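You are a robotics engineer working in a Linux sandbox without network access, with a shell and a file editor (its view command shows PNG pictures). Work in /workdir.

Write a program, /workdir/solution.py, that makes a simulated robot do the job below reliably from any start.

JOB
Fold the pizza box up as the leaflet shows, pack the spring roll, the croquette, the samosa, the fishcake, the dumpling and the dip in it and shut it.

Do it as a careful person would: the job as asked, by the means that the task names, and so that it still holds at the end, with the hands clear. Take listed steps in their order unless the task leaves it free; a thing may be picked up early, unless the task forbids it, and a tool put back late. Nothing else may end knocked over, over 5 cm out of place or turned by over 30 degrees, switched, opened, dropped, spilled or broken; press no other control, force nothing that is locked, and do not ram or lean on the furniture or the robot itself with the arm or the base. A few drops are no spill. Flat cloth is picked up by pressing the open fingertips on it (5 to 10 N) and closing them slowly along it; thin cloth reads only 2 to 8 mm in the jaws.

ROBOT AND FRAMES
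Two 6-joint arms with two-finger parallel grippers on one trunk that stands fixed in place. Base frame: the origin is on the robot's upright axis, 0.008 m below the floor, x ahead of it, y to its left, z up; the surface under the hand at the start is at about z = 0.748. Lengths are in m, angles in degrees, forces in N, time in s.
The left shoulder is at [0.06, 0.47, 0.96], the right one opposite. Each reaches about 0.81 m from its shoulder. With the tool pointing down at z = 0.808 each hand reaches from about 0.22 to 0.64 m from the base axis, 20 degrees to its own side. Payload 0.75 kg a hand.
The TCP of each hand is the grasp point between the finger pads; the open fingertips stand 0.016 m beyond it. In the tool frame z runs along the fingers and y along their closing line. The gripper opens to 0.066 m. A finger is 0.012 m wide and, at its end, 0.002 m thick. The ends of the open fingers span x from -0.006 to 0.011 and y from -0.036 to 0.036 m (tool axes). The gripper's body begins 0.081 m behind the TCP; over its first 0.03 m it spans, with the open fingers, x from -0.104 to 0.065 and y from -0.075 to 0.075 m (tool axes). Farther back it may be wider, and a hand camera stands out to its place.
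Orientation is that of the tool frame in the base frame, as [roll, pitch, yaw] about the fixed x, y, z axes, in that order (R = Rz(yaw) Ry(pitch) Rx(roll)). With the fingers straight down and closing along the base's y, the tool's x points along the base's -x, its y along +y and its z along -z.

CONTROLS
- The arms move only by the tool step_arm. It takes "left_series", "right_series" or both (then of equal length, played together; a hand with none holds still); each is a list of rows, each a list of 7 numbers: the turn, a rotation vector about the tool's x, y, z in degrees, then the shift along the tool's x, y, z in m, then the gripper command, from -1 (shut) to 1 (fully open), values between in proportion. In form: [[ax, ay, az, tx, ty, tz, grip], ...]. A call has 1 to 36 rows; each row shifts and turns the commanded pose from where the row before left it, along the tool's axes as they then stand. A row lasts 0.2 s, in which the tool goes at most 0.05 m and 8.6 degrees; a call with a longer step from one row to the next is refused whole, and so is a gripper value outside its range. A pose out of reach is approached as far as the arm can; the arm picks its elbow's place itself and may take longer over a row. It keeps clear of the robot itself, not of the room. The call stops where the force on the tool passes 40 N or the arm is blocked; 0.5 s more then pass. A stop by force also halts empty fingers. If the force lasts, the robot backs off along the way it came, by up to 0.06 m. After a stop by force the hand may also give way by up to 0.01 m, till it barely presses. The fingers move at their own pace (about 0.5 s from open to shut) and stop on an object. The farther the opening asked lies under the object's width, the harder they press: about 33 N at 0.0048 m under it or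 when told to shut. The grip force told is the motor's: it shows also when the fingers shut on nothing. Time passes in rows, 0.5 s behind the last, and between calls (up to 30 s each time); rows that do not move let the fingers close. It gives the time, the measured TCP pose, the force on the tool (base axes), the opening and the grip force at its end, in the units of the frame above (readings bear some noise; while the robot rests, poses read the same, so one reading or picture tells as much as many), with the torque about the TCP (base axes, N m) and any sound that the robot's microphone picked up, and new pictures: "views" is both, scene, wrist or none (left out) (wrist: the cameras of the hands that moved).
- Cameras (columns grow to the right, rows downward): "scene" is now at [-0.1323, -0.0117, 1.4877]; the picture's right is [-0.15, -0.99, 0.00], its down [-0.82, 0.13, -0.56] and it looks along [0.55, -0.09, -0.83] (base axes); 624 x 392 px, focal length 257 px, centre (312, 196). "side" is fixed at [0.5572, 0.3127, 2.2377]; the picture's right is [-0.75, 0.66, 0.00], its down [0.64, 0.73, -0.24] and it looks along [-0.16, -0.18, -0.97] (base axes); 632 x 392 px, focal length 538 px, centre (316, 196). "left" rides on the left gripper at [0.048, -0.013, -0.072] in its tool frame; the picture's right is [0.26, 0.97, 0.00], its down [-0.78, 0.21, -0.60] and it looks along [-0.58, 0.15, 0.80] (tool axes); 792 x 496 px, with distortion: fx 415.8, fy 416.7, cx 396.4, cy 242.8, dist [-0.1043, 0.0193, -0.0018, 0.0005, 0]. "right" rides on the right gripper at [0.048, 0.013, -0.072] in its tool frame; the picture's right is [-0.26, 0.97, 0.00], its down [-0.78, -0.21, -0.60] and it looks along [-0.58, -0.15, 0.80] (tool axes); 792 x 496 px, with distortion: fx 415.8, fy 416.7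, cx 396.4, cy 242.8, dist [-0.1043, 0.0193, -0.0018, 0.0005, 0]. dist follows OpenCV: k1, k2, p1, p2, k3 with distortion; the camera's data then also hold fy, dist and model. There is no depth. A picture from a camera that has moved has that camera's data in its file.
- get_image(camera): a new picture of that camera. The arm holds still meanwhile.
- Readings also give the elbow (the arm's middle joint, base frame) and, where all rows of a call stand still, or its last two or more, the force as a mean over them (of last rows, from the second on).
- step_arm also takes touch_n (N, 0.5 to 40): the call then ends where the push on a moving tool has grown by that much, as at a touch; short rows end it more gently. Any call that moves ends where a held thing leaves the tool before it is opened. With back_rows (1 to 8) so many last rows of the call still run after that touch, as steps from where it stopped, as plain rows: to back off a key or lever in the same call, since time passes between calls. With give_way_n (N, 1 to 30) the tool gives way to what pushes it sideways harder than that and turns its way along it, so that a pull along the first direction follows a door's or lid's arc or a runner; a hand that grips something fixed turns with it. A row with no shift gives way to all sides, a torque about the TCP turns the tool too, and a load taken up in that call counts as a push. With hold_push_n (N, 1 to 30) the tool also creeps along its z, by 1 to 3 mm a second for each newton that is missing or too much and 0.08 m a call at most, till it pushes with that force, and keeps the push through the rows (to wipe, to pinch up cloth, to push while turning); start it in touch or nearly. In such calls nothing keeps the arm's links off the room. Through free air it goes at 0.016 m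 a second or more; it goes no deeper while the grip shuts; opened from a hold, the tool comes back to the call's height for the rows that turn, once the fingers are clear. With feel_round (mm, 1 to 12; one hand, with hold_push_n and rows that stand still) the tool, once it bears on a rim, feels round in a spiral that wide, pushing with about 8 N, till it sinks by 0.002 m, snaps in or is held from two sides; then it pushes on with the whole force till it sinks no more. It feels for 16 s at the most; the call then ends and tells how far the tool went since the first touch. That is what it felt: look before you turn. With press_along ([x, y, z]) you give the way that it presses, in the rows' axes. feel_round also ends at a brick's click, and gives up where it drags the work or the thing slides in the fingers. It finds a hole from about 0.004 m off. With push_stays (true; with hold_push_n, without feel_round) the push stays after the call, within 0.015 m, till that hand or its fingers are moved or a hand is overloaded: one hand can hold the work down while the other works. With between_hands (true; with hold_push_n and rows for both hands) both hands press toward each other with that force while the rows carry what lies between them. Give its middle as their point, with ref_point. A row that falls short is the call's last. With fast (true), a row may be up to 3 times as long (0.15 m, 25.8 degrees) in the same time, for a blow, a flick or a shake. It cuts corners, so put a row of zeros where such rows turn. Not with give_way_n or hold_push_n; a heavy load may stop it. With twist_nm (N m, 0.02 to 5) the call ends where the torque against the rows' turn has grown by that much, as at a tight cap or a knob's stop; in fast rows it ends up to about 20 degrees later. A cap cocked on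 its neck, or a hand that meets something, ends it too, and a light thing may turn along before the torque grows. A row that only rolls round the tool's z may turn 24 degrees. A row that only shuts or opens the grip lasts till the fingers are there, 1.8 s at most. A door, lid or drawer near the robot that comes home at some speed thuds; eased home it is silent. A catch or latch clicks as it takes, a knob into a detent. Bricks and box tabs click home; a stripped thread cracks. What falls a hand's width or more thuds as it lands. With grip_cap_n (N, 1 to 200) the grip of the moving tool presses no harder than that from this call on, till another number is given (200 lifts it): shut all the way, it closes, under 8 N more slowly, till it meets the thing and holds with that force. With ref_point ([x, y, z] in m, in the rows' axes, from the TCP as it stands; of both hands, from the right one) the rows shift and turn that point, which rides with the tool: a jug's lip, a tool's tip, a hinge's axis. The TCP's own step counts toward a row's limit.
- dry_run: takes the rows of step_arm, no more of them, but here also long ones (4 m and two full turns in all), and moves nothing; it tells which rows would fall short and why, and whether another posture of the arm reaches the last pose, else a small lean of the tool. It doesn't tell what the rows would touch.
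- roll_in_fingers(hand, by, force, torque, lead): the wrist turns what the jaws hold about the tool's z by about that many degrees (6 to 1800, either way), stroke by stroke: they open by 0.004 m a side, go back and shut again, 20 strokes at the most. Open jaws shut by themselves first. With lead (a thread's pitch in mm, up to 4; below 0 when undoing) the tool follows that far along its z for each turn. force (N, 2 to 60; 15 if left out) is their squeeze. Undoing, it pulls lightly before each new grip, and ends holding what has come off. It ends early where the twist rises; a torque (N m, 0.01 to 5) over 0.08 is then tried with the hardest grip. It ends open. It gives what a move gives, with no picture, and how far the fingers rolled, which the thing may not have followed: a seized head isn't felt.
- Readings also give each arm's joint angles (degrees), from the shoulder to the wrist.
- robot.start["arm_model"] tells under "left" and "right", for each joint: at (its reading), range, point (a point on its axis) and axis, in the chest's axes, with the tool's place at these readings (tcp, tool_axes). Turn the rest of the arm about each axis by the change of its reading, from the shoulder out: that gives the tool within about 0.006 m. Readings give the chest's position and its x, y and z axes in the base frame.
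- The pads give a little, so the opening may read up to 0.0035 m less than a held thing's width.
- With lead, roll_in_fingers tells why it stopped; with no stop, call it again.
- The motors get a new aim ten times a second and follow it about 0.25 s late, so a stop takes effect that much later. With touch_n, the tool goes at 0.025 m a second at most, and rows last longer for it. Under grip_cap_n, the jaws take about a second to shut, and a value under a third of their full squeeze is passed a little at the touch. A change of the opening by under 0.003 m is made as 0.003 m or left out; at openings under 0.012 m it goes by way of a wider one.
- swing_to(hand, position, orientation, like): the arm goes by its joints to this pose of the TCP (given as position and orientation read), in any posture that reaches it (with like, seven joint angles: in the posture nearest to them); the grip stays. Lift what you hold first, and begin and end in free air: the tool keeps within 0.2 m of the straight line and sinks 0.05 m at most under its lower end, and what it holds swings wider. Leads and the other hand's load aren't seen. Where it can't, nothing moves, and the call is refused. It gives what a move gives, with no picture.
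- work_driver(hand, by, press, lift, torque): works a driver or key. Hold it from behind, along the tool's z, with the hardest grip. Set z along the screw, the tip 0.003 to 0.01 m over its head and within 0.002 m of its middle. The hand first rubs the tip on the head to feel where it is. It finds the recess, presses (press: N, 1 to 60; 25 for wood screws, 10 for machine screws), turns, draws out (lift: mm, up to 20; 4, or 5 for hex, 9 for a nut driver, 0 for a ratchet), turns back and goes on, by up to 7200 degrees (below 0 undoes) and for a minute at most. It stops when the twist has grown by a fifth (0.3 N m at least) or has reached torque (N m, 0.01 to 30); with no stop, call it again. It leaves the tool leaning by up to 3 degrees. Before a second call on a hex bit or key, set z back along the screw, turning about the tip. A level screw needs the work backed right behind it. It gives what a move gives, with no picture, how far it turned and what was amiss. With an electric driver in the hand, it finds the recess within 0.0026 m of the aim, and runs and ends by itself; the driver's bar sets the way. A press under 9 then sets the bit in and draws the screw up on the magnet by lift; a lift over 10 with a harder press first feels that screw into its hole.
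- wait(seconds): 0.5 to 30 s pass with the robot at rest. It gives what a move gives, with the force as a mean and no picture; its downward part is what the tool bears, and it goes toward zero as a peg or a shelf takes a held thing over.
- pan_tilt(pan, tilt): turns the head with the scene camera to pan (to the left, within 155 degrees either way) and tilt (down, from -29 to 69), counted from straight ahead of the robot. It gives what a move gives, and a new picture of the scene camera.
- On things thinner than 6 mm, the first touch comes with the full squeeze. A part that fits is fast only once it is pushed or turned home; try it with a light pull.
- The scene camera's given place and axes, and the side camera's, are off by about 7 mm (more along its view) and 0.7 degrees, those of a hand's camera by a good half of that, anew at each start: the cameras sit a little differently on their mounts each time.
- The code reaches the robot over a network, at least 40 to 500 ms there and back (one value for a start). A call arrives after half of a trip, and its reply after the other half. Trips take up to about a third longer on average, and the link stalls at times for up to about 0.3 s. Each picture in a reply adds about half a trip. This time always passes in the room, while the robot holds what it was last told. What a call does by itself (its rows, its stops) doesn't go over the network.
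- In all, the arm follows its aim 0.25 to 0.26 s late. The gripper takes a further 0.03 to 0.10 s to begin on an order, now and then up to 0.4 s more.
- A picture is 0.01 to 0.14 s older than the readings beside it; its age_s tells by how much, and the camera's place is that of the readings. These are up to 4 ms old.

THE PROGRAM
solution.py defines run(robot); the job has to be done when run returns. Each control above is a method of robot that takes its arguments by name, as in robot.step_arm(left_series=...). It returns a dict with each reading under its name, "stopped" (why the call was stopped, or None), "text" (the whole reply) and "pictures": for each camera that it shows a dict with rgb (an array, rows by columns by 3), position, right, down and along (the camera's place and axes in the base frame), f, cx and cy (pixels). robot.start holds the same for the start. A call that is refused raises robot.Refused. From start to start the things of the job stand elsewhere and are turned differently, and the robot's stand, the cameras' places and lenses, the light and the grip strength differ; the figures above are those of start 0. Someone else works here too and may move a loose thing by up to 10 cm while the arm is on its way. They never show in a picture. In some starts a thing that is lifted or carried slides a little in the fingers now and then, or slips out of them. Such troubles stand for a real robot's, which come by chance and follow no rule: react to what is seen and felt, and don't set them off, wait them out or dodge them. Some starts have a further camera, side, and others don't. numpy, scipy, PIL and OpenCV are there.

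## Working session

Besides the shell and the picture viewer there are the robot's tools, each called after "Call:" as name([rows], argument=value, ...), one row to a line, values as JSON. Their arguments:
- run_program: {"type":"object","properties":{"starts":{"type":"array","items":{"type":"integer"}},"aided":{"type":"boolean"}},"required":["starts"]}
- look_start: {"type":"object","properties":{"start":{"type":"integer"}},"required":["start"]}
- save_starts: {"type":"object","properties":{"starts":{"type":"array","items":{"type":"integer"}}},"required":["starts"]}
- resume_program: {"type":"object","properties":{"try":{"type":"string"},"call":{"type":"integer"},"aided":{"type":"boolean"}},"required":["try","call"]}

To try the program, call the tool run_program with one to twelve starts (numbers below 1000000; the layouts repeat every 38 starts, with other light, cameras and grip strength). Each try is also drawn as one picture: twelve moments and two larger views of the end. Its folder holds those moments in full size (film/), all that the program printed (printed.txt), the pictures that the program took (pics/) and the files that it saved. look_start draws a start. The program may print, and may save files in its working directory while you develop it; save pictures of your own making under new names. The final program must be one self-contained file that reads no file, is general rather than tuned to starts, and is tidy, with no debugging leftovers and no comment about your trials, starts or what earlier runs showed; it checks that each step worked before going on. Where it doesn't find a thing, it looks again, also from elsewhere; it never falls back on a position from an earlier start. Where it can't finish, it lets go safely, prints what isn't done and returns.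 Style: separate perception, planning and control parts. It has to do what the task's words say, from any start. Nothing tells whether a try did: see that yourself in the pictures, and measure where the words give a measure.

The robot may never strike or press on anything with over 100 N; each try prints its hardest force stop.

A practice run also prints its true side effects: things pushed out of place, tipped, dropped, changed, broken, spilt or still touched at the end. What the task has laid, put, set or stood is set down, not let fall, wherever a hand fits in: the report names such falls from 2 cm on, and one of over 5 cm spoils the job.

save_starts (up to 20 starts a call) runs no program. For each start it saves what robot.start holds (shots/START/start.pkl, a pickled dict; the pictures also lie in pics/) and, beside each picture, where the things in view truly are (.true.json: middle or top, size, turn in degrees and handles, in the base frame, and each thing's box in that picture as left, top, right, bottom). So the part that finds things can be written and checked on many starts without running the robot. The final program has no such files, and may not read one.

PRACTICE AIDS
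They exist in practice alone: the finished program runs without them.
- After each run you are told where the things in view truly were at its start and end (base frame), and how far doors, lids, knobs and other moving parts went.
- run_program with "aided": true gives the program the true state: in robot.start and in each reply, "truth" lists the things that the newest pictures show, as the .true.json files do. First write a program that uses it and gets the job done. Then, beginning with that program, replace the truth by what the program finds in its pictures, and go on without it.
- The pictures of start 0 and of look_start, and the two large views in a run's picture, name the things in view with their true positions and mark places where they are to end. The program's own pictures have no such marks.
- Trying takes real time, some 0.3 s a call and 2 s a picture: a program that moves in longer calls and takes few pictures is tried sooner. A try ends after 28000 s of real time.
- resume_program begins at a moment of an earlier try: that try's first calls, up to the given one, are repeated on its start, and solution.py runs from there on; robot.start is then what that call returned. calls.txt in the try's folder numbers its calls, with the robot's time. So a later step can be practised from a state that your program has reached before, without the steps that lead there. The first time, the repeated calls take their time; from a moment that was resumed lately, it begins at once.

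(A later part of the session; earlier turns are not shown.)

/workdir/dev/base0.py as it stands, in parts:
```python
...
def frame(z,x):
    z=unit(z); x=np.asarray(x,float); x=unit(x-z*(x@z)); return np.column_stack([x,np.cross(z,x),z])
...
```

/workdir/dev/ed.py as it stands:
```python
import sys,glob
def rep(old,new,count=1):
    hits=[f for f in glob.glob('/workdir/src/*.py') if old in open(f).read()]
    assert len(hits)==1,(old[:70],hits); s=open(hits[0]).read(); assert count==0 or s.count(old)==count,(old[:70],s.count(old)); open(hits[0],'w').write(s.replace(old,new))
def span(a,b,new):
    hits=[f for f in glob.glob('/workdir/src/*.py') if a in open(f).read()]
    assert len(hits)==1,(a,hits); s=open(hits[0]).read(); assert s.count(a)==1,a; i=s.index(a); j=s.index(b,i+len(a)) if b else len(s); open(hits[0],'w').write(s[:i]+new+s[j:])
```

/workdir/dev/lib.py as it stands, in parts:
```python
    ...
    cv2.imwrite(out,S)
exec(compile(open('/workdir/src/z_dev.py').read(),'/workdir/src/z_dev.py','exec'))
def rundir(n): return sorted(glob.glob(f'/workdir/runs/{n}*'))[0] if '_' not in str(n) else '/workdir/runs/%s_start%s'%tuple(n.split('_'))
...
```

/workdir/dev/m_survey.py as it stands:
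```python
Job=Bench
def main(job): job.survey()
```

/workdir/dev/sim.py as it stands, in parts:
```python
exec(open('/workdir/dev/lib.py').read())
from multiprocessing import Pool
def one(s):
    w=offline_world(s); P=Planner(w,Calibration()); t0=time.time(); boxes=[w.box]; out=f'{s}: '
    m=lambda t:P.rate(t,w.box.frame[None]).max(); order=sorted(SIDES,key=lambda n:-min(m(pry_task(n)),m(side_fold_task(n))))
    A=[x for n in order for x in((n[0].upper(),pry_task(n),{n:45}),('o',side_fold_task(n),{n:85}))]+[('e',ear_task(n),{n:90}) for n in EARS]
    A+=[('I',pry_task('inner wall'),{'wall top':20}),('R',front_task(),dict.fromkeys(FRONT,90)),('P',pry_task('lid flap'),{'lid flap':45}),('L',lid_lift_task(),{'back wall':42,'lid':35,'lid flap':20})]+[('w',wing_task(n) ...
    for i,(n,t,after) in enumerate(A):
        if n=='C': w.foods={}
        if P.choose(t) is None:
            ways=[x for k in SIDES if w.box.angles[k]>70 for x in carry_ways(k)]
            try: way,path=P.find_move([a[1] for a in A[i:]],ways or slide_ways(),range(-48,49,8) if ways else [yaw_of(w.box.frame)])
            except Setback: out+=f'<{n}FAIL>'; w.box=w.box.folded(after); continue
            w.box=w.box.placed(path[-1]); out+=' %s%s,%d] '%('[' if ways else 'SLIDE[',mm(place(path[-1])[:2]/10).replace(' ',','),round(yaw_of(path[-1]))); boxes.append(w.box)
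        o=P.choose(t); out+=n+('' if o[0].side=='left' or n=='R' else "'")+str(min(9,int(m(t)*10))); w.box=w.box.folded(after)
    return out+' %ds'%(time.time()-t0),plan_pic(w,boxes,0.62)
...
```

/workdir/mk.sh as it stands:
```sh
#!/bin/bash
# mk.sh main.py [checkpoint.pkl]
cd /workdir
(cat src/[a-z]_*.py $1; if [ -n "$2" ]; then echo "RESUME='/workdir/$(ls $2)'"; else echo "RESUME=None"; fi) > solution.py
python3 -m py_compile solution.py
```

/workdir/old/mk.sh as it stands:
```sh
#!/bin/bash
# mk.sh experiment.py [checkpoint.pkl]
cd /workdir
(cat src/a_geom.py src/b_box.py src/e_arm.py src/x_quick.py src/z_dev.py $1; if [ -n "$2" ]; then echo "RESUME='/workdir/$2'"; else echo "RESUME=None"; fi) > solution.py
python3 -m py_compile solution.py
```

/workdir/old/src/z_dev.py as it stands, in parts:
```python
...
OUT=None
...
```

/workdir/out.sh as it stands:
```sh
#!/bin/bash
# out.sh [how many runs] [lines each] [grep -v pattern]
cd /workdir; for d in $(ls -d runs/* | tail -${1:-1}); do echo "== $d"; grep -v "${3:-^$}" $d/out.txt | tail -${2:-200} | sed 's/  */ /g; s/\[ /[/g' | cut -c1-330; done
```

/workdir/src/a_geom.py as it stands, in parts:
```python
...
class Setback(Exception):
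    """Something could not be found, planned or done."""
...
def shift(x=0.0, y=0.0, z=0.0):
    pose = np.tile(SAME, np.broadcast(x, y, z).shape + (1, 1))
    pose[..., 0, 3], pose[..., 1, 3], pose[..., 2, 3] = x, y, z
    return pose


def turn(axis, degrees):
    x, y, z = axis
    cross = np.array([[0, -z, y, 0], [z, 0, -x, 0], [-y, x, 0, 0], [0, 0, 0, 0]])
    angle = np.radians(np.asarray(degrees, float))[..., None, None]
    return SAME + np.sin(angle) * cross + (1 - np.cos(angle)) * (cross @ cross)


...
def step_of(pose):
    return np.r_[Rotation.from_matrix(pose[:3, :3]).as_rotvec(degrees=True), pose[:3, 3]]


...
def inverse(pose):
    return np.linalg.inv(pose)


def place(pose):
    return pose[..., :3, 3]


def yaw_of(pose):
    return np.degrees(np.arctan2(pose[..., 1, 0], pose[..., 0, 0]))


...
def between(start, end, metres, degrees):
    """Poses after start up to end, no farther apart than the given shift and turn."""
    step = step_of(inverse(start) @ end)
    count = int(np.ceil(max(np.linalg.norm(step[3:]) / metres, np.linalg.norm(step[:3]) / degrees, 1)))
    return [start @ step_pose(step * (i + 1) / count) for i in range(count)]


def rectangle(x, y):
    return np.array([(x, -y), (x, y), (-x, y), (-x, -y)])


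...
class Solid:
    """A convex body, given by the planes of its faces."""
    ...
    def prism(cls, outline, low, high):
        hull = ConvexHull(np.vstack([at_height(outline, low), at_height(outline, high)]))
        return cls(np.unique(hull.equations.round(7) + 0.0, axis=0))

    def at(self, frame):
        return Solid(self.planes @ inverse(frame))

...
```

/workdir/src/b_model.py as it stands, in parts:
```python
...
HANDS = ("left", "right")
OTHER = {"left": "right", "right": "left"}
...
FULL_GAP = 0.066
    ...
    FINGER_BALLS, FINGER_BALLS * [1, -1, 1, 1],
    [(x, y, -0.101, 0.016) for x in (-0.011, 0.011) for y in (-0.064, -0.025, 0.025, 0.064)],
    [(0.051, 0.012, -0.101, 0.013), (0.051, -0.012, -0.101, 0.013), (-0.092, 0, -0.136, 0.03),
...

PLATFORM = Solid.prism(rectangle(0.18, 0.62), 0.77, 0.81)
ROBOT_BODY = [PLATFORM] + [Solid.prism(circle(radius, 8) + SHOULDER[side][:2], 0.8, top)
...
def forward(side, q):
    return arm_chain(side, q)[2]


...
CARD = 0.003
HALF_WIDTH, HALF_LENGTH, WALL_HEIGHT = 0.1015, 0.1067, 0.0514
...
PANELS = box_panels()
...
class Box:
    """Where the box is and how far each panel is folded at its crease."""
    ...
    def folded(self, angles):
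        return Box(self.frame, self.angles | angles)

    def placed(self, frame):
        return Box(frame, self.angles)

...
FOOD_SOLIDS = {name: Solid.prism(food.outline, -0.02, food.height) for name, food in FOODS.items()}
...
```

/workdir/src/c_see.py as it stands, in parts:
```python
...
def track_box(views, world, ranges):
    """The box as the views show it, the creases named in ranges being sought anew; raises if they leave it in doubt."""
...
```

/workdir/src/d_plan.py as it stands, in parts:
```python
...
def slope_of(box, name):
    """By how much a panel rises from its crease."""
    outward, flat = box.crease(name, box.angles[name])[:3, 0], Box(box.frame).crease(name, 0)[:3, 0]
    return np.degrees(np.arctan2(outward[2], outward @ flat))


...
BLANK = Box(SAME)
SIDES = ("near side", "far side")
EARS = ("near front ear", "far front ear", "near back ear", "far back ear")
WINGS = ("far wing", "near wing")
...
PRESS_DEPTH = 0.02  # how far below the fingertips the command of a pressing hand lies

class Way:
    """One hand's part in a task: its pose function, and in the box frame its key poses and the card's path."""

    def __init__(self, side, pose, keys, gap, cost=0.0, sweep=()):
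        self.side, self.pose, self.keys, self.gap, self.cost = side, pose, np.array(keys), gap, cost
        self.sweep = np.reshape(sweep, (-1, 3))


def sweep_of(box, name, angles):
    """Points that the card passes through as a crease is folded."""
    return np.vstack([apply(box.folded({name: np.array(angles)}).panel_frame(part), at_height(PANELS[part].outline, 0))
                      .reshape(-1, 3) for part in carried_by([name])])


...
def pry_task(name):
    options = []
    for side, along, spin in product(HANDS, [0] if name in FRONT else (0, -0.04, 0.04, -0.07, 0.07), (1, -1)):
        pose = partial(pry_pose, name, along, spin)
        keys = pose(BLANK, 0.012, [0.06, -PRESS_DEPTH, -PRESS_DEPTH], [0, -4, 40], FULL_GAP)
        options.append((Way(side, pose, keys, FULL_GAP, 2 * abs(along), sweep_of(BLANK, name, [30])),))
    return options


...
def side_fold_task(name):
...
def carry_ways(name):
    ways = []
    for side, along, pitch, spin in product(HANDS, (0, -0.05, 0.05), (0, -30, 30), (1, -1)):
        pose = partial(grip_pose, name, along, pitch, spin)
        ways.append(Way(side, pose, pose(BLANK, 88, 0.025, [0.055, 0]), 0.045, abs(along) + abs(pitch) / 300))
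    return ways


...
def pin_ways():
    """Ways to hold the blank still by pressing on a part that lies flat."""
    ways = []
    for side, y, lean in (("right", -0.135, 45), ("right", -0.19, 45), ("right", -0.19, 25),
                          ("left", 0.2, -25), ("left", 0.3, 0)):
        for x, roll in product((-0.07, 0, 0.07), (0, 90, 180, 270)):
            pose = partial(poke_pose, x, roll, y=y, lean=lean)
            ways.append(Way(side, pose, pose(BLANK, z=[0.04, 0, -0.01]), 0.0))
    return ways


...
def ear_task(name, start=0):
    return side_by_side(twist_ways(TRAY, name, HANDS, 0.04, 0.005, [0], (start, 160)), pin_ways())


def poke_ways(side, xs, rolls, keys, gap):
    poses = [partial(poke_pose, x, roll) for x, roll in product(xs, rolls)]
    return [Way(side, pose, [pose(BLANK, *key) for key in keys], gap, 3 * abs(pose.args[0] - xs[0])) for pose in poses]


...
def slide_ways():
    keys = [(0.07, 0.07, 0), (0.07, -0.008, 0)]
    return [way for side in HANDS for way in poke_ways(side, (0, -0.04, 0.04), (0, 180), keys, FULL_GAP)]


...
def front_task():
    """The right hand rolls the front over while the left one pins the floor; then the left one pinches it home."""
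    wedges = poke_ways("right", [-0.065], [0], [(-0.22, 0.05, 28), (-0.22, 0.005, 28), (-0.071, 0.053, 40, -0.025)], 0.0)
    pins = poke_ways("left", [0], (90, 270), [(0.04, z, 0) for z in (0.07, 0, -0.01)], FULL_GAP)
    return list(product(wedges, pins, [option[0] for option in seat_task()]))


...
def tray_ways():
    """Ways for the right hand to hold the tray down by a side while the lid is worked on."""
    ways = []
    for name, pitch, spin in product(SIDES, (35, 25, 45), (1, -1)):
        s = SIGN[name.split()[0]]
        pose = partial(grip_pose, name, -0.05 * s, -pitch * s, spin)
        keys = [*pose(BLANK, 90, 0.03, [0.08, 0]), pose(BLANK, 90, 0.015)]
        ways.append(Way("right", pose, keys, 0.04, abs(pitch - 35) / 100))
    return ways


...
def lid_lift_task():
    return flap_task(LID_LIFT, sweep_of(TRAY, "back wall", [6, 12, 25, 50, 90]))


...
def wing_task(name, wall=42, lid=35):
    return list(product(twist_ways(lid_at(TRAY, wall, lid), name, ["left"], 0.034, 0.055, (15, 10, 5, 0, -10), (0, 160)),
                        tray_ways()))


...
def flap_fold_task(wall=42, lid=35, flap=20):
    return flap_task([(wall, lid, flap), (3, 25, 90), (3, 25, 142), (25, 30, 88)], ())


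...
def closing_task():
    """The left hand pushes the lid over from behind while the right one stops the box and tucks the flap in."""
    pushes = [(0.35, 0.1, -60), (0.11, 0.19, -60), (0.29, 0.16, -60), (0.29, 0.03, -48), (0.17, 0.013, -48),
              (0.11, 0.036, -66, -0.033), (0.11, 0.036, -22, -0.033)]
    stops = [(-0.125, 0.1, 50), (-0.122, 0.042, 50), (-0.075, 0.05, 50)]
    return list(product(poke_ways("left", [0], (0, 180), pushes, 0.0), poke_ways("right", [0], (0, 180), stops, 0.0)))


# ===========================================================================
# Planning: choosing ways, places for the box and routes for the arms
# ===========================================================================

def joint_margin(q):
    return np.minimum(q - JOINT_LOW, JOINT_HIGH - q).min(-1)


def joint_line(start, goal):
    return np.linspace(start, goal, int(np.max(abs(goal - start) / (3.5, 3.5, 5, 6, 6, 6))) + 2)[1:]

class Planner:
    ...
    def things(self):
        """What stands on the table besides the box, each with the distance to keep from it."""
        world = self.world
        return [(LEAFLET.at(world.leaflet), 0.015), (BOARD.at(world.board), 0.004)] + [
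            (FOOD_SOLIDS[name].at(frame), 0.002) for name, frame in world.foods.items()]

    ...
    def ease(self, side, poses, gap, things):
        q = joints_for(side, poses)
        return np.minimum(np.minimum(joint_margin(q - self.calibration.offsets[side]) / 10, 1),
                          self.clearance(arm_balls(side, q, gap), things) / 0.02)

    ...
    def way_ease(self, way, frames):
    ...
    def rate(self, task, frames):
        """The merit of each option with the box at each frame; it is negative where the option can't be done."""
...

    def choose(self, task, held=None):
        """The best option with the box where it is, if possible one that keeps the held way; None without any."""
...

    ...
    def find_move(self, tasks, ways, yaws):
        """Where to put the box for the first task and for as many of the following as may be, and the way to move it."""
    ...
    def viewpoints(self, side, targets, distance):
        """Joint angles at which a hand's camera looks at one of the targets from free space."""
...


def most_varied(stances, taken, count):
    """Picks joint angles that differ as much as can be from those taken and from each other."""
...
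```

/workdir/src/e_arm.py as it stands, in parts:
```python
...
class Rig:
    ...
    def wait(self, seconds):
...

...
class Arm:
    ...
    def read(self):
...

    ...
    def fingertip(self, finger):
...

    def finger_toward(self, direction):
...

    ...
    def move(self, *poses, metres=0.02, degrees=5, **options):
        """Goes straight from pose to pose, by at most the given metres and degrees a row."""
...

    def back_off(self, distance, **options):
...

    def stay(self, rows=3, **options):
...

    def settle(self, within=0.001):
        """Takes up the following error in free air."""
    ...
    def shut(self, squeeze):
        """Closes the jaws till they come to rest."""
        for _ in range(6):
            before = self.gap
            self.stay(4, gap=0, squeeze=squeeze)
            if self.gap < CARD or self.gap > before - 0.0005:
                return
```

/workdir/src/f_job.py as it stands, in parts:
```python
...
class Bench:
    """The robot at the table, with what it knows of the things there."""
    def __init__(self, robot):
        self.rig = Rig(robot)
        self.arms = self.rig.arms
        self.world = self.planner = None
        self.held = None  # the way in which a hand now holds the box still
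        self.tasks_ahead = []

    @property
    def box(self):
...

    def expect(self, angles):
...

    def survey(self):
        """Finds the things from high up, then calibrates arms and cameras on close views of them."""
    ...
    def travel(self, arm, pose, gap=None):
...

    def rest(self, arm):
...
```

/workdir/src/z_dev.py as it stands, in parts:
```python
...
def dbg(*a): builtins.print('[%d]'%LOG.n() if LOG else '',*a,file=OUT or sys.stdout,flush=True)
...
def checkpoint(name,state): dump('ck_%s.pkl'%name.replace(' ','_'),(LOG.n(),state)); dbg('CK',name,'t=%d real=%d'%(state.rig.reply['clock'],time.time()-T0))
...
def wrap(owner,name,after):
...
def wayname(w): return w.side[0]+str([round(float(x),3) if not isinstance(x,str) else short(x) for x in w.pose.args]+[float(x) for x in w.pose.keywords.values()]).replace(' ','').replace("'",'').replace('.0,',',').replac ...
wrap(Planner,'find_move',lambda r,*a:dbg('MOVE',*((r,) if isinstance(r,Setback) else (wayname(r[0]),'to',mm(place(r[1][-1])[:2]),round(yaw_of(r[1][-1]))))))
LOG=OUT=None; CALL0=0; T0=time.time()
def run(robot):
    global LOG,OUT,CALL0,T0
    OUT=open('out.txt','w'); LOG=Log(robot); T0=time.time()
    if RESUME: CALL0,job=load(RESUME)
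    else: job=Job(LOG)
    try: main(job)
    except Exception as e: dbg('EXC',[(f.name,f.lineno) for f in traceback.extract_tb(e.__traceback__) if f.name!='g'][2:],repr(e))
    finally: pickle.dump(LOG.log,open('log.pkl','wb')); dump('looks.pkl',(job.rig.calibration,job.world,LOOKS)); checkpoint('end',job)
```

```bash
cd /workdir && python3 - <<'E'
import sys; sys.path.insert(0,'/workdir/dev')
from ed import *
rep("[(x, y, -0.101, 0.016) for x in (-0.011, 0.011) for y in (-0.064, -0.025, 0.025, 0.064)]","[(x, s * y, z, 0.014) for x in (-0.012, 0.012) for s in (1, -1) for y, z in ((0.025, -0.1), (0.064, -0.108))]")
rep("PLATFORM = Solid.prism(rectangle(0.18, 0.62), 0.77, 0.81)","PLATFORM = Solid.prism([(-0.18, 0.77), (0.18, 0.77), (0.18, 0.809), (0.179, 0.81), (-0.18, 0.81)], -0.62, 0.62).at(turn(X, 90))")
rep("(FOOD_SOLIDS[name].at(frame), 0.002)","(FOOD_SOLIDS[name].at(frame), 0.006)")
rep("[0.06, -PRESS_DEPTH, -PRESS_DEPTH], [0, -4, 40], FULL_GAP","[0.06, -0.008, -PRESS_DEPTH, -PRESS_DEPTH], [0, -5, 0, 30], FULL_GAP")
s=open('dev/sim.py').read().replace("angles[k]>70","angles[k]>40").replace("key=lambda n:-min(m(pry_task(n)),m(side_fold_task(n)))","key=lambda n:-m(pry_task(n))"); open('dev/sim.py','w').write(s)
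E
OMP_NUM_THREADS=1 timeout 560 python3 dev/sim.py 0 1 10 13 15 20 25 27 28 31 2>&1 | tail -40
```

```text
0: F9o9<NFAIL> [39,20,0] o7e9 [36,20,0] e9e9e9I9R4P9L5w5w5f5C9 3s
1: F8o9 [37,20,16] N2o4 [36,20,0] e6e9e9e6I9R4P9L5w4w5f5C9 3s
10: F9 [26,25,16] o8 [39,25,8] N3o8 [37,27,-8] e4e3e7e7I9R5P9 [38,17,8] L7w9w9f9C9 4s
13: N4o9 [38,25,-8] F7o9e7e8e9e9I9R5P9 [38,22,0] L7w7w7f7C8 3s
15: N5 [54,20,40] o7F8o8 [50,22,-48] e9e7e9 [49,22,-16] e6I3 [47,20,-32] R5 [44,12,-16] P8L9w8w9f9C9 5s
20: F3o9 [42,30,8] N8o9<eFAIL> [38,30,-8] e9e9e9I5 [37,27,0] R3P9 [41,20,0] L9w7w7f9C8 5s
25: F4o7 [41,27,-16] N5o8e6e6e9 [37,22,0] e9I9R7P9L4w3w4f4C9 3s
27: F9o9 [39,20,16] N7o9 [36,27,0] e7e9e5e6I9R7P9 [38,20,8] L7w8w9f9C7 3s
28: N2o3 [39,22,0] F9o9e9e8e9e9I9R9P9L9w9w8f9C7 2s
31: F5o1N3o5e'9 [38,22,0] e9e9e9I9R9P8L6w6w6f6C8 3s
```

```bash
cd /workdir && python3 - <<'E'
import sys; sys.path.insert(0,'/workdir/dev')
from ed import *
span("class Way:","def sweep_of",'''class Way:
    """One hand's part in a task.

    It has a pose function and, in the box frame, key poses (the first in free air) and points that the card sweeps.
    A hand that holds the box still does so at the second key pose, pressing down with some newtons.
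    """

    def __init__(self, side, pose, keys, gap, cost=0.0, sweep=(), press=0):
        self.side, self.pose, self.keys, self.gap, self.cost, self.press = side, pose, np.array(keys), gap, cost, press
        self.sweep = np.reshape(sweep, (-1, 3))


''')
rep("z=[0.04, 0, -0.01]), 0.0))","z=[0.05, 0, -0.01]), 0.0, press=8))")
rep('''(("right", -0.135, 45), ("right", -0.19, 45), ("right", -0.19, 25),''','''(("right", -0.125, 50), ("right", -0.135, 30), ("right", -0.19, 45), ("right", -0.2, 25),''')
rep("0.04, abs(pitch - 35) / 100))","0.04, abs(pitch - 35) / 100, press=15))")
span("def poke_ways","@cache",'''def poke_ways(side, xs, rolls, keys, gap, press=0):
    poses = [partial(poke_pose, x, roll) for x, roll in product(xs, rolls)]
    return [Way(side, pose, [pose(BLANK, *key) for key in keys], gap, press=press) for pose in poses]


''')
rep("for z in (0.07, 0, -0.01)], FULL_GAP)","for z in (0.07, 0, -0.01)], FULL_GAP, press=10)")
rep('''(0, 180), stops, 0.0)))
''','''(0, 180), stops, 0.0)))


def folds_left(box):
    """The folding tasks that the box still needs, in their order."""
    needs = [(task(name), name, angle) for name in SIDES for task, angle in ((pry_task, 40), (side_fold_task, 68))]
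    needs += [(ear_task(name), name, 60) for name in EARS]
    needs += [(pry_task("inner wall"), "wall top", 27), (front_task(), "front wall", 70)]
    if box.angles["lid"] < 10:
        needs += [(pry_task("lid flap"), "lid flap", 35), (lid_lift_task(), "lid", 10)]
    needs += [(wing_task(name), name, 60) for name in WINGS] + [(flap_fold_task(), "lid flap", 70)]
    return [task for task, name, angle in needs if box.angles[name] < angle]
''')
rep("        self.tasks_ahead = []\n","        self.seen_at = None  # the readings at the last look\n")
E
python3 - <<'E'
s=open('/workdir/src/f_job.py').read().rstrip('\n')+'''

    def look(self, arm, ranges=None, roam=True):
        """Finds the box anew, and the angles of the creases in ranges; in doubt the arm looks from elsewhere."""
        ranges = ranges or {}
        views, stances = self.rig.views([arm.side, OTHER[arm.side], "scene"]), [arm.joints]
        while True:
            try:
                self.world.box, self.seen_at = track_box(views, self.world, ranges), self.rig.reply
                return
            except Setback:
                targets = [place(self.box.crease(name, 0)) for name in ranges] or [place(self.box.frame)]
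                fresh = most_varied(self.planner.viewpoints(arm.side, targets, 0.28), stances, 1)
                if not roam or not fresh or len(stances) > 3:
                    raise
            stances += fresh
            self.travel(arm, forward(arm.side, stances[-1]), FULL_GAP)
            views = self.rig.views([arm.side, "scene"]) + [view for view in views if view.camera in HANDS]

    def hover(self, way):
        """Brings a hand to the start of a way and looks from there; tells whether the box was where it was expected."""
        arm = self.arms[way.side]

        def arrived():
            step = step_of(inverse(arm.aim) @ self.box.frame @ way.keys[0])
            return np.linalg.norm(step[:3]) < 8 and np.linalg.norm(step[3:]) < 0.02

        if self.seen_at is not self.rig.reply or not arrived():
            self.travel(arm, self.box.frame @ way.keys[0], way.gap)
            self.look(arm)
        return arrived() or not self.planner.way_ease(way, self.box.frame[None])[0] < 0.1 and self.close_in(way)

    def get_ready(self, task):
        """Brings the box to where the task can be done and the hands to their starts; gives the option chosen."""
        for _ in range(6):
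            option = self.planner.choose(task, self.held)
            if option is None:
                self.move_box([task, *folds_left(self.box)])
                continue
            work, hold = option[0], next((way for way in option if way.press), None)
            if hold is not self.held:
                self.release_hold()
            if hold is None:
                self.rest(self.arms[OTHER[work.side]])
            if (hold is self.held or self.take_hold(hold)) and self.hover(work):
                return option
        raise Setback("the box did not stay where it was needed")

    def take_hold(self, way):
        arm = self.arms[way.side]
        self.rest(self.arms[OTHER[way.side]])
        if not self.hover(way):
            return False
        start, pose = self.box.frame @ way.keys[:2]
        arm.move(start, pose @ shift(z=-0.008), gap=way.gap)
        arm.settle(0.002)
        arm.move(pose, metres=0.004)
        if way.gap < FULL_GAP:
            arm.shut(200)
        arm.stay(push=-way.press * Z, finger=0)
        self.held = way
        return True

    def release_hold(self):
        if self.held:
            way, self.held = self.held, None
            arm = self.arms[way.side]
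            arm.let_go(way.gap)
            arm.move(arm.aim @ inverse(way.keys[1]) @ way.keys[0])

    def grip_side(self, way, radius):
        """Grips a side from above, standing it up if it leans out; gives the radius at which it is held."""
        arm, name = self.arms[way.side], way.pose.args[0]
        outward = self.box.crease(name, self.box.angles[name])[:3, 0] * (1, 1, 0)
        aside = shift(*outward * WALL_HEIGHT / 2)
        radius = radius if self.box.angles[name] > 60 else 0.009
        arm.move(*aside @ way.pose(self.box, 90, radius, [0.07 - radius] * 2), gap=0.03 + 0.06 * np.linalg.norm(outward))
        arm.move(aside @ way.pose(self.box, 90, radius))
        arm.settle(0.002)
        arm.move(way.pose(self.box, 90, radius), metres=0.004, gap=0, squeeze=15)
        arm.grip_card()
        return radius

    def move_box(self, tasks):
        """Slides the box to a place that suits the tasks: by a side if one stands, else by pressing on the blank."""
        self.release_hold()
        sides = [name for name in SIDES if self.box.angles[name] > 40]
        ways = [way for name in sides for way in carry_ways(name)] or slide_ways()
        way, path = self.planner.find_move(tasks, ways, range(-48, 49, 8) if sides else [yaw_of(self.box.frame)])
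        arm = self.arms[way.side]
        self.rest(self.arms[OTHER[way.side]])
        if not self.hover(way):
            return
        if sides:
            self.grip_side(way, 0.025)
        else:
            arm.move(way.pose(self.box, 0.07, 0.01, 0), way.pose(self.box, 0.07, 0, 0), gap=way.gap)
            arm.stay(push=-6 * Z, finger=0)
        grip = inverse(self.box.frame) @ arm.aim
        arm.move(*path[1:] @ grip, metres=0.01, degrees=2.5)
        self.world.box = self.box.placed(path[-1])
        if sides:
            arm.settle(0.002)
        arm.let_go(max(arm.gap, 0.03))
        arm.move(path[-1] @ way.keys[0])
        self.look(arm, {name: (20, 100) for name in sides if self.box.angles["front wall"] < 70})


'''
s=s.replace('''        return arrived() or not self.planner.way_ease(way, self.box.frame[None])[0] < 0.1 and self.close_in(way)
''','''        return True
''')
a=s.index('        arm = self.arms[way.side]\n\n        def arrived'); b=s.index('    def get_ready')
s=s[:a]+'''        arm, expected = self.arms[way.side], self.box.frame @ way.keys[0]
        if self.seen_at is not self.rig.reply or not is_near(arm.aim, expected):
            self.travel(arm, expected, way.gap)
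            self.look(arm)
            if not is_near(self.box.frame @ way.keys[0], expected):
                return False
            if not is_near(arm.aim, expected):
                self.travel(arm, expected, way.gap)
        return True

'''+s[b:]
open('/workdir/src/f_job.py','w').write(s)
import sys; sys.path.insert(0,'/workdir/dev')
from ed import *
rep("def rectangle(x, y):",'''def is_near(pose, other):
    return len(between(pose, other, 0.02, 8)) == 1


def rectangle(x, y):''')
rep('''            if self.gap < CARD or self.gap > before - 0.0005:
                return
''','''            if self.gap < CARD or self.gap > before - 0.0005:
                return

    def grip_card(self):
        self.shut(25)
        if not 0.0008 < self.gap < 0.012:
            raise Setback(f"the {self.side} hand missed the card")

    def let_go(self, gap):
        """Stops pushing before the jaws open, so that the fingers neither jump nor drag."""
        if self.force.any():
            self.move(*[shift(z=0.003) @ self.aim] * 2, push=0)
        self.stay(gap=gap)
''')
E
mv src/f_job.py src/f_bench.py
cat > src/g_fold.py <<'E'
# ===========================================================================
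# Control: folding the tray
# ===========================================================================

def level_on_table(arm, pose, gap, pin, push):
    """Presses one fingertip on the card and holds the other a hair above the table; gives their height and lean."""
    arm.move(pose(0.005, -5.5, gap), metres=0.005)
    arm.stay(push=-10 * Z, finger=-pin)
    table = arm.fingertip(-pin)[2]
    arm.move(*[pose(CARD / 2, 0, gap)] * 3, degrees=3, push=push, finger=pin)
    height, lean = arm.fingertip(pin)[2] - pose(0, 0, gap)[2, 3], 0
    for _ in range(4):
        excess = arm.fingertip(-pin)[2] - table - 0.0005
        if abs(excess) < 0.0003:
            break
        lean -= np.degrees(excess / gap)
        arm.move(*[pose(height, lean, gap)] * 3)
    return height, lean


def pry_once(bench, name, way):
    """One fingertip pins the card by the crease; the other presses on the panel's edge and lifts it as the hand leans."""
    arm, angle = bench.arms[way.side], slope_of(bench.box, name)
    flat, outward = angle < 8, Box(bench.box.frame).crease(name, 0)[:3, 0]
    span = PANELS[name].width * np.cos(np.radians(angle)) + CARD / 2 * np.sin(np.radians(angle))
    inside = min(0.062 - span, 0.015 if angle < 20 else FULL_GAP)
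    gap = min(FULL_GAP, inside + span + 0.005)
    pose, pin = partial(way.pose, bench.box, inside), arm.finger_toward(-outward)
    leans = np.arange(30, 40, 2)
    most = max(leans[bench.planner.ease(way.side, pose(-PRESS_DEPTH, leans, gap), gap, bench.planner.things()) > 0], default=28)

    def push(lean):
        return -np.interp(lean, (15, 30), (20 if flat else 17, 14)) * Z - 5 * flat * outward

    height, lean = CARD / 2, -5.5 if flat else -1
    arm.move(pose(0.05, lean, gap), pose(0.0135, lean, gap), gap=gap)
    arm.settle()
    if flat:
        height, lean = level_on_table(arm, pose, gap, pin, push(0))
    else:
        arm.move(pose(height, lean, gap), metres=0.005)
        arm.stay(push=push(0), finger=pin)
    arm.move(*[pose(height, lean, gap - 0.005)] * 3, gap=gap - 0.013, squeeze=18 if flat else 10)
    for lean in np.linspace(lean, most, 5)[1:]:
        arm.move(pose(height, lean, arm.gap - 0.001), degrees=3, gap=arm.gap - 0.007, push=push(lean),
                 squeeze=np.interp(lean, (17, 30), (18, 14)) if flat else 9)
    arm.move(pose(height + 0.003, lean, arm.gap + 0.002), gap=arm.gap + 0.002, push=0)
    arm.move(pose(height + 0.003, lean, FULL_GAP), metres=0.005, gap=FULL_GAP)
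    arm.move(bench.box.frame @ way.keys[0])


def pry_up(bench, name, enough):
    """Lifts a flat panel off the table; each time its crease keeps a little more of the bend."""
    crease = "wall top" if name == "inner wall" else name
    for _ in range(8):
        if slope_of(bench.box, name) > enough:
            return
        way, = bench.get_ready(pry_task(name))
        pry_once(bench, name, way)
        bench.look(bench.arms[way.side], {crease: (0, 90)})
    raise Setback(f"the {name} would not come up")


def overfold(arm, pose, start, top, seconds):
    """Card springs back, so a crease is held well beyond square for a while."""
    arm.move(*pose(np.linspace(start, top, int((top - start) / 6) + 2)), degrees=8)
    arm.rig.wait(seconds)
    arm.move(*pose(np.linspace(top, 93, 10)), degrees=8)
    arm.let_go(0.03)
    arm.back_off(0.045)


def fold_sides(bench):
    def readiness(name):
        return bench.box.angles[name] + bench.planner.rate(pry_task(name), bench.box.frame[None]).max()

    for name in sorted(SIDES, key=readiness, reverse=True):
        for _ in attempts(lambda: bench.box.angles[name] > 72, f"the {name} does not stand"):
            pry_up(bench, name, 40)
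            way, = bench.get_ready(side_fold_task(name))
            arm, pose = bench.arms[way.side], partial(way.pose, bench.box)
            radius = bench.grip_side(way, 0.03)
            if radius < 0.03:
                arm.move(*pose([125, 80], radius), degrees=4)
                arm.stay(2, gap=0.02)
                arm.move(pose(78, 0.03), metres=0.006)
                arm.grip_card()
            overfold(arm, partial(pose, radius=0.03), 90, 143, 20)
            bench.expect({name: 85})
            bench.look(arm, {name: (20, 110)})


def fold_ears(bench):
    for name in EARS:
        side = PANELS[name].parent
        for _ in attempts(lambda: bench.box.angles[name] > (84 if "back" in name else 75), f"the {name} does not stay in"):
            way, _ = bench.get_ready(ear_task(name, round(bench.box.angles[name], -1)))
            arm, angle = bench.arms[way.side], bench.box.angles[name]
            arm.move(*way.pose(bench.box, angle, back=[0.04, 0]), gap=way.gap)
            arm.settle()
            arm.grip_card()
            overfold(arm, partial(way.pose, bench.box.folded({side: 88})), angle, 160, 20)
            bench.expect({name: 90})
            bench.look(arm, {side: (60, 110), name: (0, 130)})


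E
cat > src/y_run.py <<'E'
# ===========================================================================
# Control: the whole job
# ===========================================================================

def attempts(is_done, complaint, count=3):
    """Counts off attempts till the work is done."""
    for attempt in range(count):
        if is_done():
            return
        yield attempt
    if not is_done():
        raise Setback(complaint)


STEPS = [("find the things", Bench.survey), ("fold the sides up", fold_sides), ("fold the ears in", fold_ears)]
E
python3 - <<'E'
s=open('/workdir/src/z_dev.py').read().replace("job=Job(LOG)","job=Bench(LOG)")
s=s.replace("LOG=OUT=None;","""wrap(Bench,'get_ready',lambda r,*a:isinstance(r,Setback) or dbg('ready',*[wayname(w) for w in r]))
wrap(Arm,'grip_card',lambda r,a:0.0012<a.gap<0.003 or dbg('grip gap',a.gap))
STEPS[0]=(STEPS[0][0],lambda b:b.survey())
def steps(job,a,b=99):
    for i,(text,action) in list(enumerate(STEPS))[a:b]: action(job); checkpoint(str(i),job)
LOG=OUT=None;""")
open('/workdir/src/z_dev.py','w').write(s)
E
cat > st.sh <<'E'
#!/bin/bash
# st.sh first last [run_start]
cd /workdir; echo "def main(job): steps(job,$1,$2+1)" > /tmp/main.py
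if [ -n "$3" ]; then d=runs/${3%_*}_start${3#*_}; ./mk.sh /tmp/main.py $d/ck_$(($1-1)).pkl; grep "CK $(($1-1))" $d/out.txt; else ./mk.sh /tmp/main.py; fi
E
chmod +x st.sh; ./st.sh 0 2
```

```text
(no output)
```

Call:
run_program(starts=[23,10], aided=true)

```text
start 23: the program ran to its end; ended at 713 s after 425 calls; force stops 0; side effects: pizza box inner is still touched; picture: runs/058_start23/film.png
truly, at the start (base frame, m): pizza box middle [0.434, 0.171, 0.741], turned -9.0 degrees; spring roll middle [0.429, -0.179, 0.762], turned -102.0 degrees; pizza box inside top [0.435, 0.173, 0.743], turned -9.0 degrees; croquette middle [0.484, -0.236, 0.763], turned -111.0 degrees; samosa middle [0.521, -0.157, 0.76], turned -96.0 degrees; fishcake middle [0.559, -0.262, 0.759], turned -106.0 degrees; dumpling middle [0.597, -0.184, 0.763], turned -114.0 degrees; dip middle [0.653, -0.242, 0.765], turned -91.0 degrees; pizza box left front ear middle [0.288, 0.061, 0.741], turned to -0.0 degrees (shut 90.0, open 0.0); pizza box front wall middle [0.413, 0.04, 0.741], turned to -0.0 degrees (shut 90.0, open 0.0); pizza box wall top middle [0.409, 0.012, 0.741], turned to -0.0 degrees (shut 90.0, open 0.0); pizza box left side middle [0.309, 0.191, 0.741], turned to 0.0 degrees (shut 90.0, open 0.0); pizza box inner wall middle [0.404, -0.016, 0.741], turned to 0.0 degrees (shut 90.0, open 0.0); pizza box right front ear middle [0.538, 0.02, 0.741], turned to -0.0 degrees (shut 90.0, open 0.0); pizza box right side middle [0.56, 0.151, 0.741], turned to 0.0 degrees (shut 90.0, open 0.0); pizza box left back ear middle [0.33, 0.321, 0.741], turned to 0.0 degrees (shut 90.0, open 0.0)
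truly, at the end (base frame, m): pizza box middle [0.378, 0.23, 0.741], turned 0.0 degrees; spring roll middle [0.429, -0.179, 0.762], turned -102.0 degrees; pizza box inside top [0.378, 0.232, 0.743], turned 0.0 degrees; croquette middle [0.484, -0.236, 0.763], turned -111.0 degrees; samosa middle [0.521, -0.157, 0.76], turned -96.0 degrees; fishcake middle [0.559, -0.262, 0.759], turned -106.0 degrees; dumpling middle [0.597, -0.184, 0.763], turned -114.0 degrees; dip middle [0.653, -0.242, 0.765], turned -91.0 degrees; pizza box right back ear middle [0.454, 0.332, 0.769], turned to 93.2 degrees (shut 90.0, open 0.0); pizza box inner wall middle [0.378, 0.041, 0.741], turned to 0.2 degrees (shut 90.0, open 0.0); pizza box wall top middle [0.378, 0.069, 0.741], turned to -0.2 degrees (shut 90.0, open 0.0); pizza box front wall middle [0.378, 0.098, 0.741], turned to 0.0 degrees (shut 90.0, open 0.0); pizza box left front ear middle [0.303, 0.129, 0.77], turned to 93.5 degrees (shut 90.0, open 0.0); pizza box back wall middle [0.379, 0.363, 0.741], turned to -0.2 degrees (shut 90.0, open 0.0); pizza box right side middle [0.482, 0.23, 0.767], turned to 84.8 degrees (shut 90.0, open 0.0); pizza box left back ear middle [0.303, 0.332, 0.77], turned to 92.9 degrees (shut 90.0, open 0.0)
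truly, parts that move: pizza box left front ear turns from 90 (shut) to 0 (open) degrees: -0 at the start, -7.5 to 160.2 on the way, 93.5 at the end; pizza box front wall turns from 90 (shut) to 0 (open) degrees: -0 at the start, -0.4 to 0.9 on the way, 0 at the end; pizza box wall top turns from 90 (shut) to 0 (open) degrees: -0 at the start, -0.2 to 0.1 on the way, -0.2 at the end; pizza box left side turns from 90 (shut) to 0 (open) degrees: 0 at the start, 0 to 139.5 on the way, 83.5 at the end; pizza box inner wall turns from 90 (shut) to 0 (open) degrees: 0 at the start, 0 to 0.3 on the way, 0.2 at the end; pizza box right front ear turns from 90 (shut) to 0 (open) degrees: -0 at the start, -12 to 159.7 on the way, 92 at the end; pizza box right side turns from 90 (shut) to 0 (open) degrees: 0 at the start, 0 to 141.6 on the way, 84.8 at the end; pizza box left back ear turns from 90 (shut) to 0 (open) degrees: 0 at the start, -7.8 to 158.6 on the way, 92.9 at the end

start 10: the program ran to its end; ended at 188 s after 119 calls; force stops 1, the hardest at 40 N; side effects: none; picture: runs/058_start10/film.png
truly, at the start (base frame, m): pizza box middle [0.253, 0.247, 0.742], turned 2.0 degrees; spring roll middle [0.339, -0.047, 0.762], turned -157.0 degrees; pizza box inside top [0.253, 0.248, 0.743], turned 2.0 degrees; croquette middle [0.324, -0.124, 0.763], turned -166.0 degrees; samosa middle [0.41, -0.11, 0.761], turned -151.0 degrees; fishcake middle [0.345, -0.201, 0.759], turned -161.0 degrees; dumpling middle [0.43, -0.188, 0.763], turned -169.0 degrees; dip middle [0.415, -0.267, 0.766], turned -146.0 degrees; pizza box wall top middle [0.258, 0.086, 0.742], turned to -0.0 degrees (shut 90.0, open 0.0); pizza box front wall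 middle [0.257, 0.114, 0.742], turned to -0.0 degrees (shut 90.0, open 0.0); pizza box inner wall middle [0.259, 0.057, 0.742], turned to 0.0 degrees (shut 90.0, open 0.0); pizza box right front ear middle [0.384, 0.118, 0.742], turned to -0.0 degrees (shut 90.0, open 0.0); chopping board middle [0.378, -0.158, 0.745], turned -161.0 degrees; pizza box left front ear middle [0.13, 0.11, 0.742], turned to -0.0 degrees (shut 90.0, open 0.0); pizza box right side middle [0.38, 0.251, 0.742], turned to 0.0 degrees (shut 90.0, open 0.0); pizza box left side middle [0.126, 0.243, 0.742], turned to -0.0 degrees (shut 90.0, open 0.0)
truly, at the end (base frame, m): pizza box middle [0.229, 0.245, 0.742], turned -1.0 degrees; spring roll middle [0.339, -0.047, 0.762], turned -157.0 degrees; pizza box inside top [0.229, 0.247, 0.744], turned -1.0 degrees; croquette middle [0.324, -0.124, 0.763], turned -166.0 degrees; samosa middle [0.41, -0.11, 0.761], turned -151.0 degrees; fishcake middle [0.345, -0.201, 0.759], turned -161.0 degrees; dumpling middle [0.43, -0.188, 0.763], turned -169.0 degrees; dip middle [0.415, -0.267, 0.766], turned -146.0 degrees; pizza box right side middle [0.356, 0.242, 0.746], turned to 8.4 degrees (shut 90.0, open 0.0); pizza box right front ear middle [0.352, 0.109, 0.746], turned to -0.0 degrees (shut 90.0, open 0.0); pizza box right back ear middle [0.359, 0.373, 0.746], turned to 0.0 degrees (shut 90.0, open 0.0); pizza box front wall middle [0.226, 0.113, 0.742], turned to 0.1 degrees (shut 90.0, open 0.0); pizza box back wall middle [0.232, 0.377, 0.742], turned to -0.0 degrees (shut 90.0, open 0.0); pizza box wall top middle [0.225, 0.084, 0.742], turned to -0.0 degrees (shut 90.0, open 0.0); pizza box inner wall middle [0.224, 0.055, 0.742],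 turned to -0.0 degrees (shut 90.0, open 0.0); pizza box left side middle [0.102, 0.248, 0.742], turned to -0.0 degrees (shut 90.0, open 0.0)
truly, parts that move: pizza box wall top turns from 90 (shut) to 0 (open) degrees: -0 at the start, -0 to -0 on the way, -0 at the end; pizza box front wall turns from 90 (shut) to 0 (open) degrees: -0 at the start, -0 to 0.2 on the way, 0.1 at the end; pizza box inner wall turns from 90 (shut) to 0 (open) degrees: 0 at the start, 0 to 0 on the way, -0 at the end; pizza box right front ear turns from 90 (shut) to 0 (open) degrees: -0 at the start, -0 to -0 on the way, -0 at the end; pizza box left front ear turns from 90 (shut) to 0 (open) degrees: -0 at the start, -0 to -0 on the way, -0 at the end; pizza box right side turns from 90 (shut) to 0 (open) degrees: 0 at the start, 0 to 24.9 on the way, 8.4 at the end; pizza box left side turns from 90 (shut) to 0 (open) degrees: -0 at the start, -0 to -0 on the way, -0 at the end; pizza box back wall turns from 90 (shut) to 0 (open) degrees: -0 at the start, -0 to 0.1 on the way, -0 at the end
```

```bash
cd /workdir && ./out.sh 2
```

```text
== runs/058_start10
[58] survey box 254 244 y1.6 err 1 -3 0 -0.4 t0 leaf 535 231 -1 off [-0.1 0.1 -0.4 -1. -0.3 -2.5] [-0.6 -0.1 0.2 1.1 0.5 -3.1] cr2 fi1 sa3 sp2 du1 di2
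[58] CK 0 t=114 real=88
[63] look 0 box 253 245 y1.7 err 0 -2 0 -0.3 t0
[63] ready l[fs,0,1]
[84] look 1 box 247 243 y-0.0 err 1 -2 0 -0.0 t0 fs=1/1
[84] ready l[fs,0,1]
[106] look 2 box 235 243 y-1.3 err 0 -2 0 -0.3 t0 fs=7/7
[106] ready l[fs,0,1]
[119] STOPPED stopped in row 2 (left hand): the force on the tool passed its limit at 40 N (the readings are from after the 
[119] EXC [('steps', 1808), ('fold_sides', 1697), ('pry_up', 1677), ('pry_once', 1663), ('move', 1410), ('follow', 1395)] Setback('the left arm was held up: stopped in row 2 (left hand): the force on the tool passed its limit at 40 N (the readings are from after the stop); the commanded pose is now the measured one')
[119] CK end t=188 real=152
== runs/058_start23
[57] survey box 440 169 y-9.8 err 6 -2 2 -0.8 t0 leaf 698 197 14 off [-0.4 -0.1 -0.6 0.2 -1.3 -0.3] [1.1 -0.1 -0. -3.8 -1.8 1.1] sp6 cr6 sa2 fi6 du5
[57] CK 0 t=113 real=89
[62] look 0 box 441 171 y-9.5 err 7 0 2 -0.5 t0
[62] ready l[ns,-0.07,1]
[82] look 1 box 448 170 y-9.6 err 7 0 2 -0.6 t0 ns=10/10
[82] ready l[ns,-0.07,1]
[101] look 2 box 451 168 y-9.6 err 6 -1 2 -0.6 t0 ns=24/25
[106] look 3 box 451 168 y-9.6 err 6 -1 2 -0.6 t0
[106] ready l[ns,-0.04,1]
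[124] look 4 box 470 166 y-8.3 err 6 -1 2 -0.3 t0 ns=36/36
[129] look 5 box 469 165 y-8.3 err 5 -2 2 -0.3 t0
[129] ready l[ns,0,1]
[145] look 6 box 495 168 y-3.2 err 6 -3 2 -0.2 t0 ns=54/56
[150] look 7 box 495 169 y-3.2 err 6 -2 2 -0.2 t0
[150] ready l[ns,-0.05,-20,1]
[167] look 8 box 498 168 y-3.0 err 6 -1 2 -0.0 t0 ns=83/83
[167] MOVE l[ns,0,0,1] to 394 225 0
[172] look 9 box 497 167 y-3.1 err 5 -2 2 -0.1 t0
[184] look 10 box 395 222 y0.2 err 5 -1 2 0.2 t0 ns=83/83
[190] look 11 box 396 220 y0.2 err 6 -3 2 0.2 t0
[190] ready l[fs,0,1]
[210] look 12 box 387 218 y0.1 err 6 -4 2 0.1 t0 fs=5/5
[210] ready l[fs,0,1]
[234] look 13 box 373 219 y-1.3 err 6 -4 2 -0.3 t0 fs=13/19
[234] ready l[fs,0,1]
[246] STOPPED stopped in row 4 (left hand): the held thing left the tool; the commanded pose is now the measured one
[254] look 14 box 363 216 y-1.2 err 5 -4 2 -0.2 t0 fs=18/28
[254] ready l[fs,0,1]
[273] look 15 box 343 217 y-1.9 err 2 -4 2 0.1 t0 fs=13/35
[273] ready l[fs,0,1]
[292] look 16 box 329 218 y-2.3 err 4 -4 2 -0.3 t0 fs=42/43
[297] look 17 box 330 219 y-2.3 err 5 -3 2 -0.3 t0
[297] ready l[fs,0,0,1]
[317] look 18 box 336 218 y-2.0 err 5 -2 2 -0.0 t0 fs=84/84
[317] CK 1 t=478 real=456
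[317] MOVE l[fs,0,0,1] to 382 225 0
[334] look 19 box 382 220 y0.5 err 6 -3 2 -0.5 t0 ns=83/82 fs=85/84
[340] look 20 box 380 222 y0.2 err 4 -1 2 -0.8 t0
[353] look 21 box 381 229 y0.1 err 4 -1 2 0.1 t0
[353] ready l[nfe,-0.005,-90,-1,0.04] r[-0.07,270,-0.19,45]
[368] look 22 box 382 230 y0.1 err 5 -1 2 0.1 t0 ns=84/83 nfe=94/94
[373] look 23 box 383 229 y0.1 err 6 -2 2 0.1 t0
[373] ready l[ffe,0.005,90,-1,0.04] r[-0.07,270,-0.19,45]
[388] look 24 box 384 229 y-0.5 err 5 -1 2 -0.5 t0 fs=84/85 ffe=91/92
[393] look 25 box 384 231 y-0.8 err 5 1 2 -0.8 t0
[393] ready l[nbe,0.005,90,1,0.04] r[-0.07,270,-0.19,45]
[408] look 26 box 386 230 y-0.5 err 8 0 2 -0.5 t0 ns=85/84 nbe=91/93
[413] look 27 box 384 230 y-0.6 err 6 0 2 -0.6 t0
[413] ready l[fbe,-0.005,-90,1,0.04] r[-0.07,270,-0.19,45]
[425] look 28 box 385 230 y-0.6 err 7 0 2 -0.6 t0 fs=83/85 fbe=94/93
[425] CK 2 t=712 real=739
[425] CK end t=712 real=739
```

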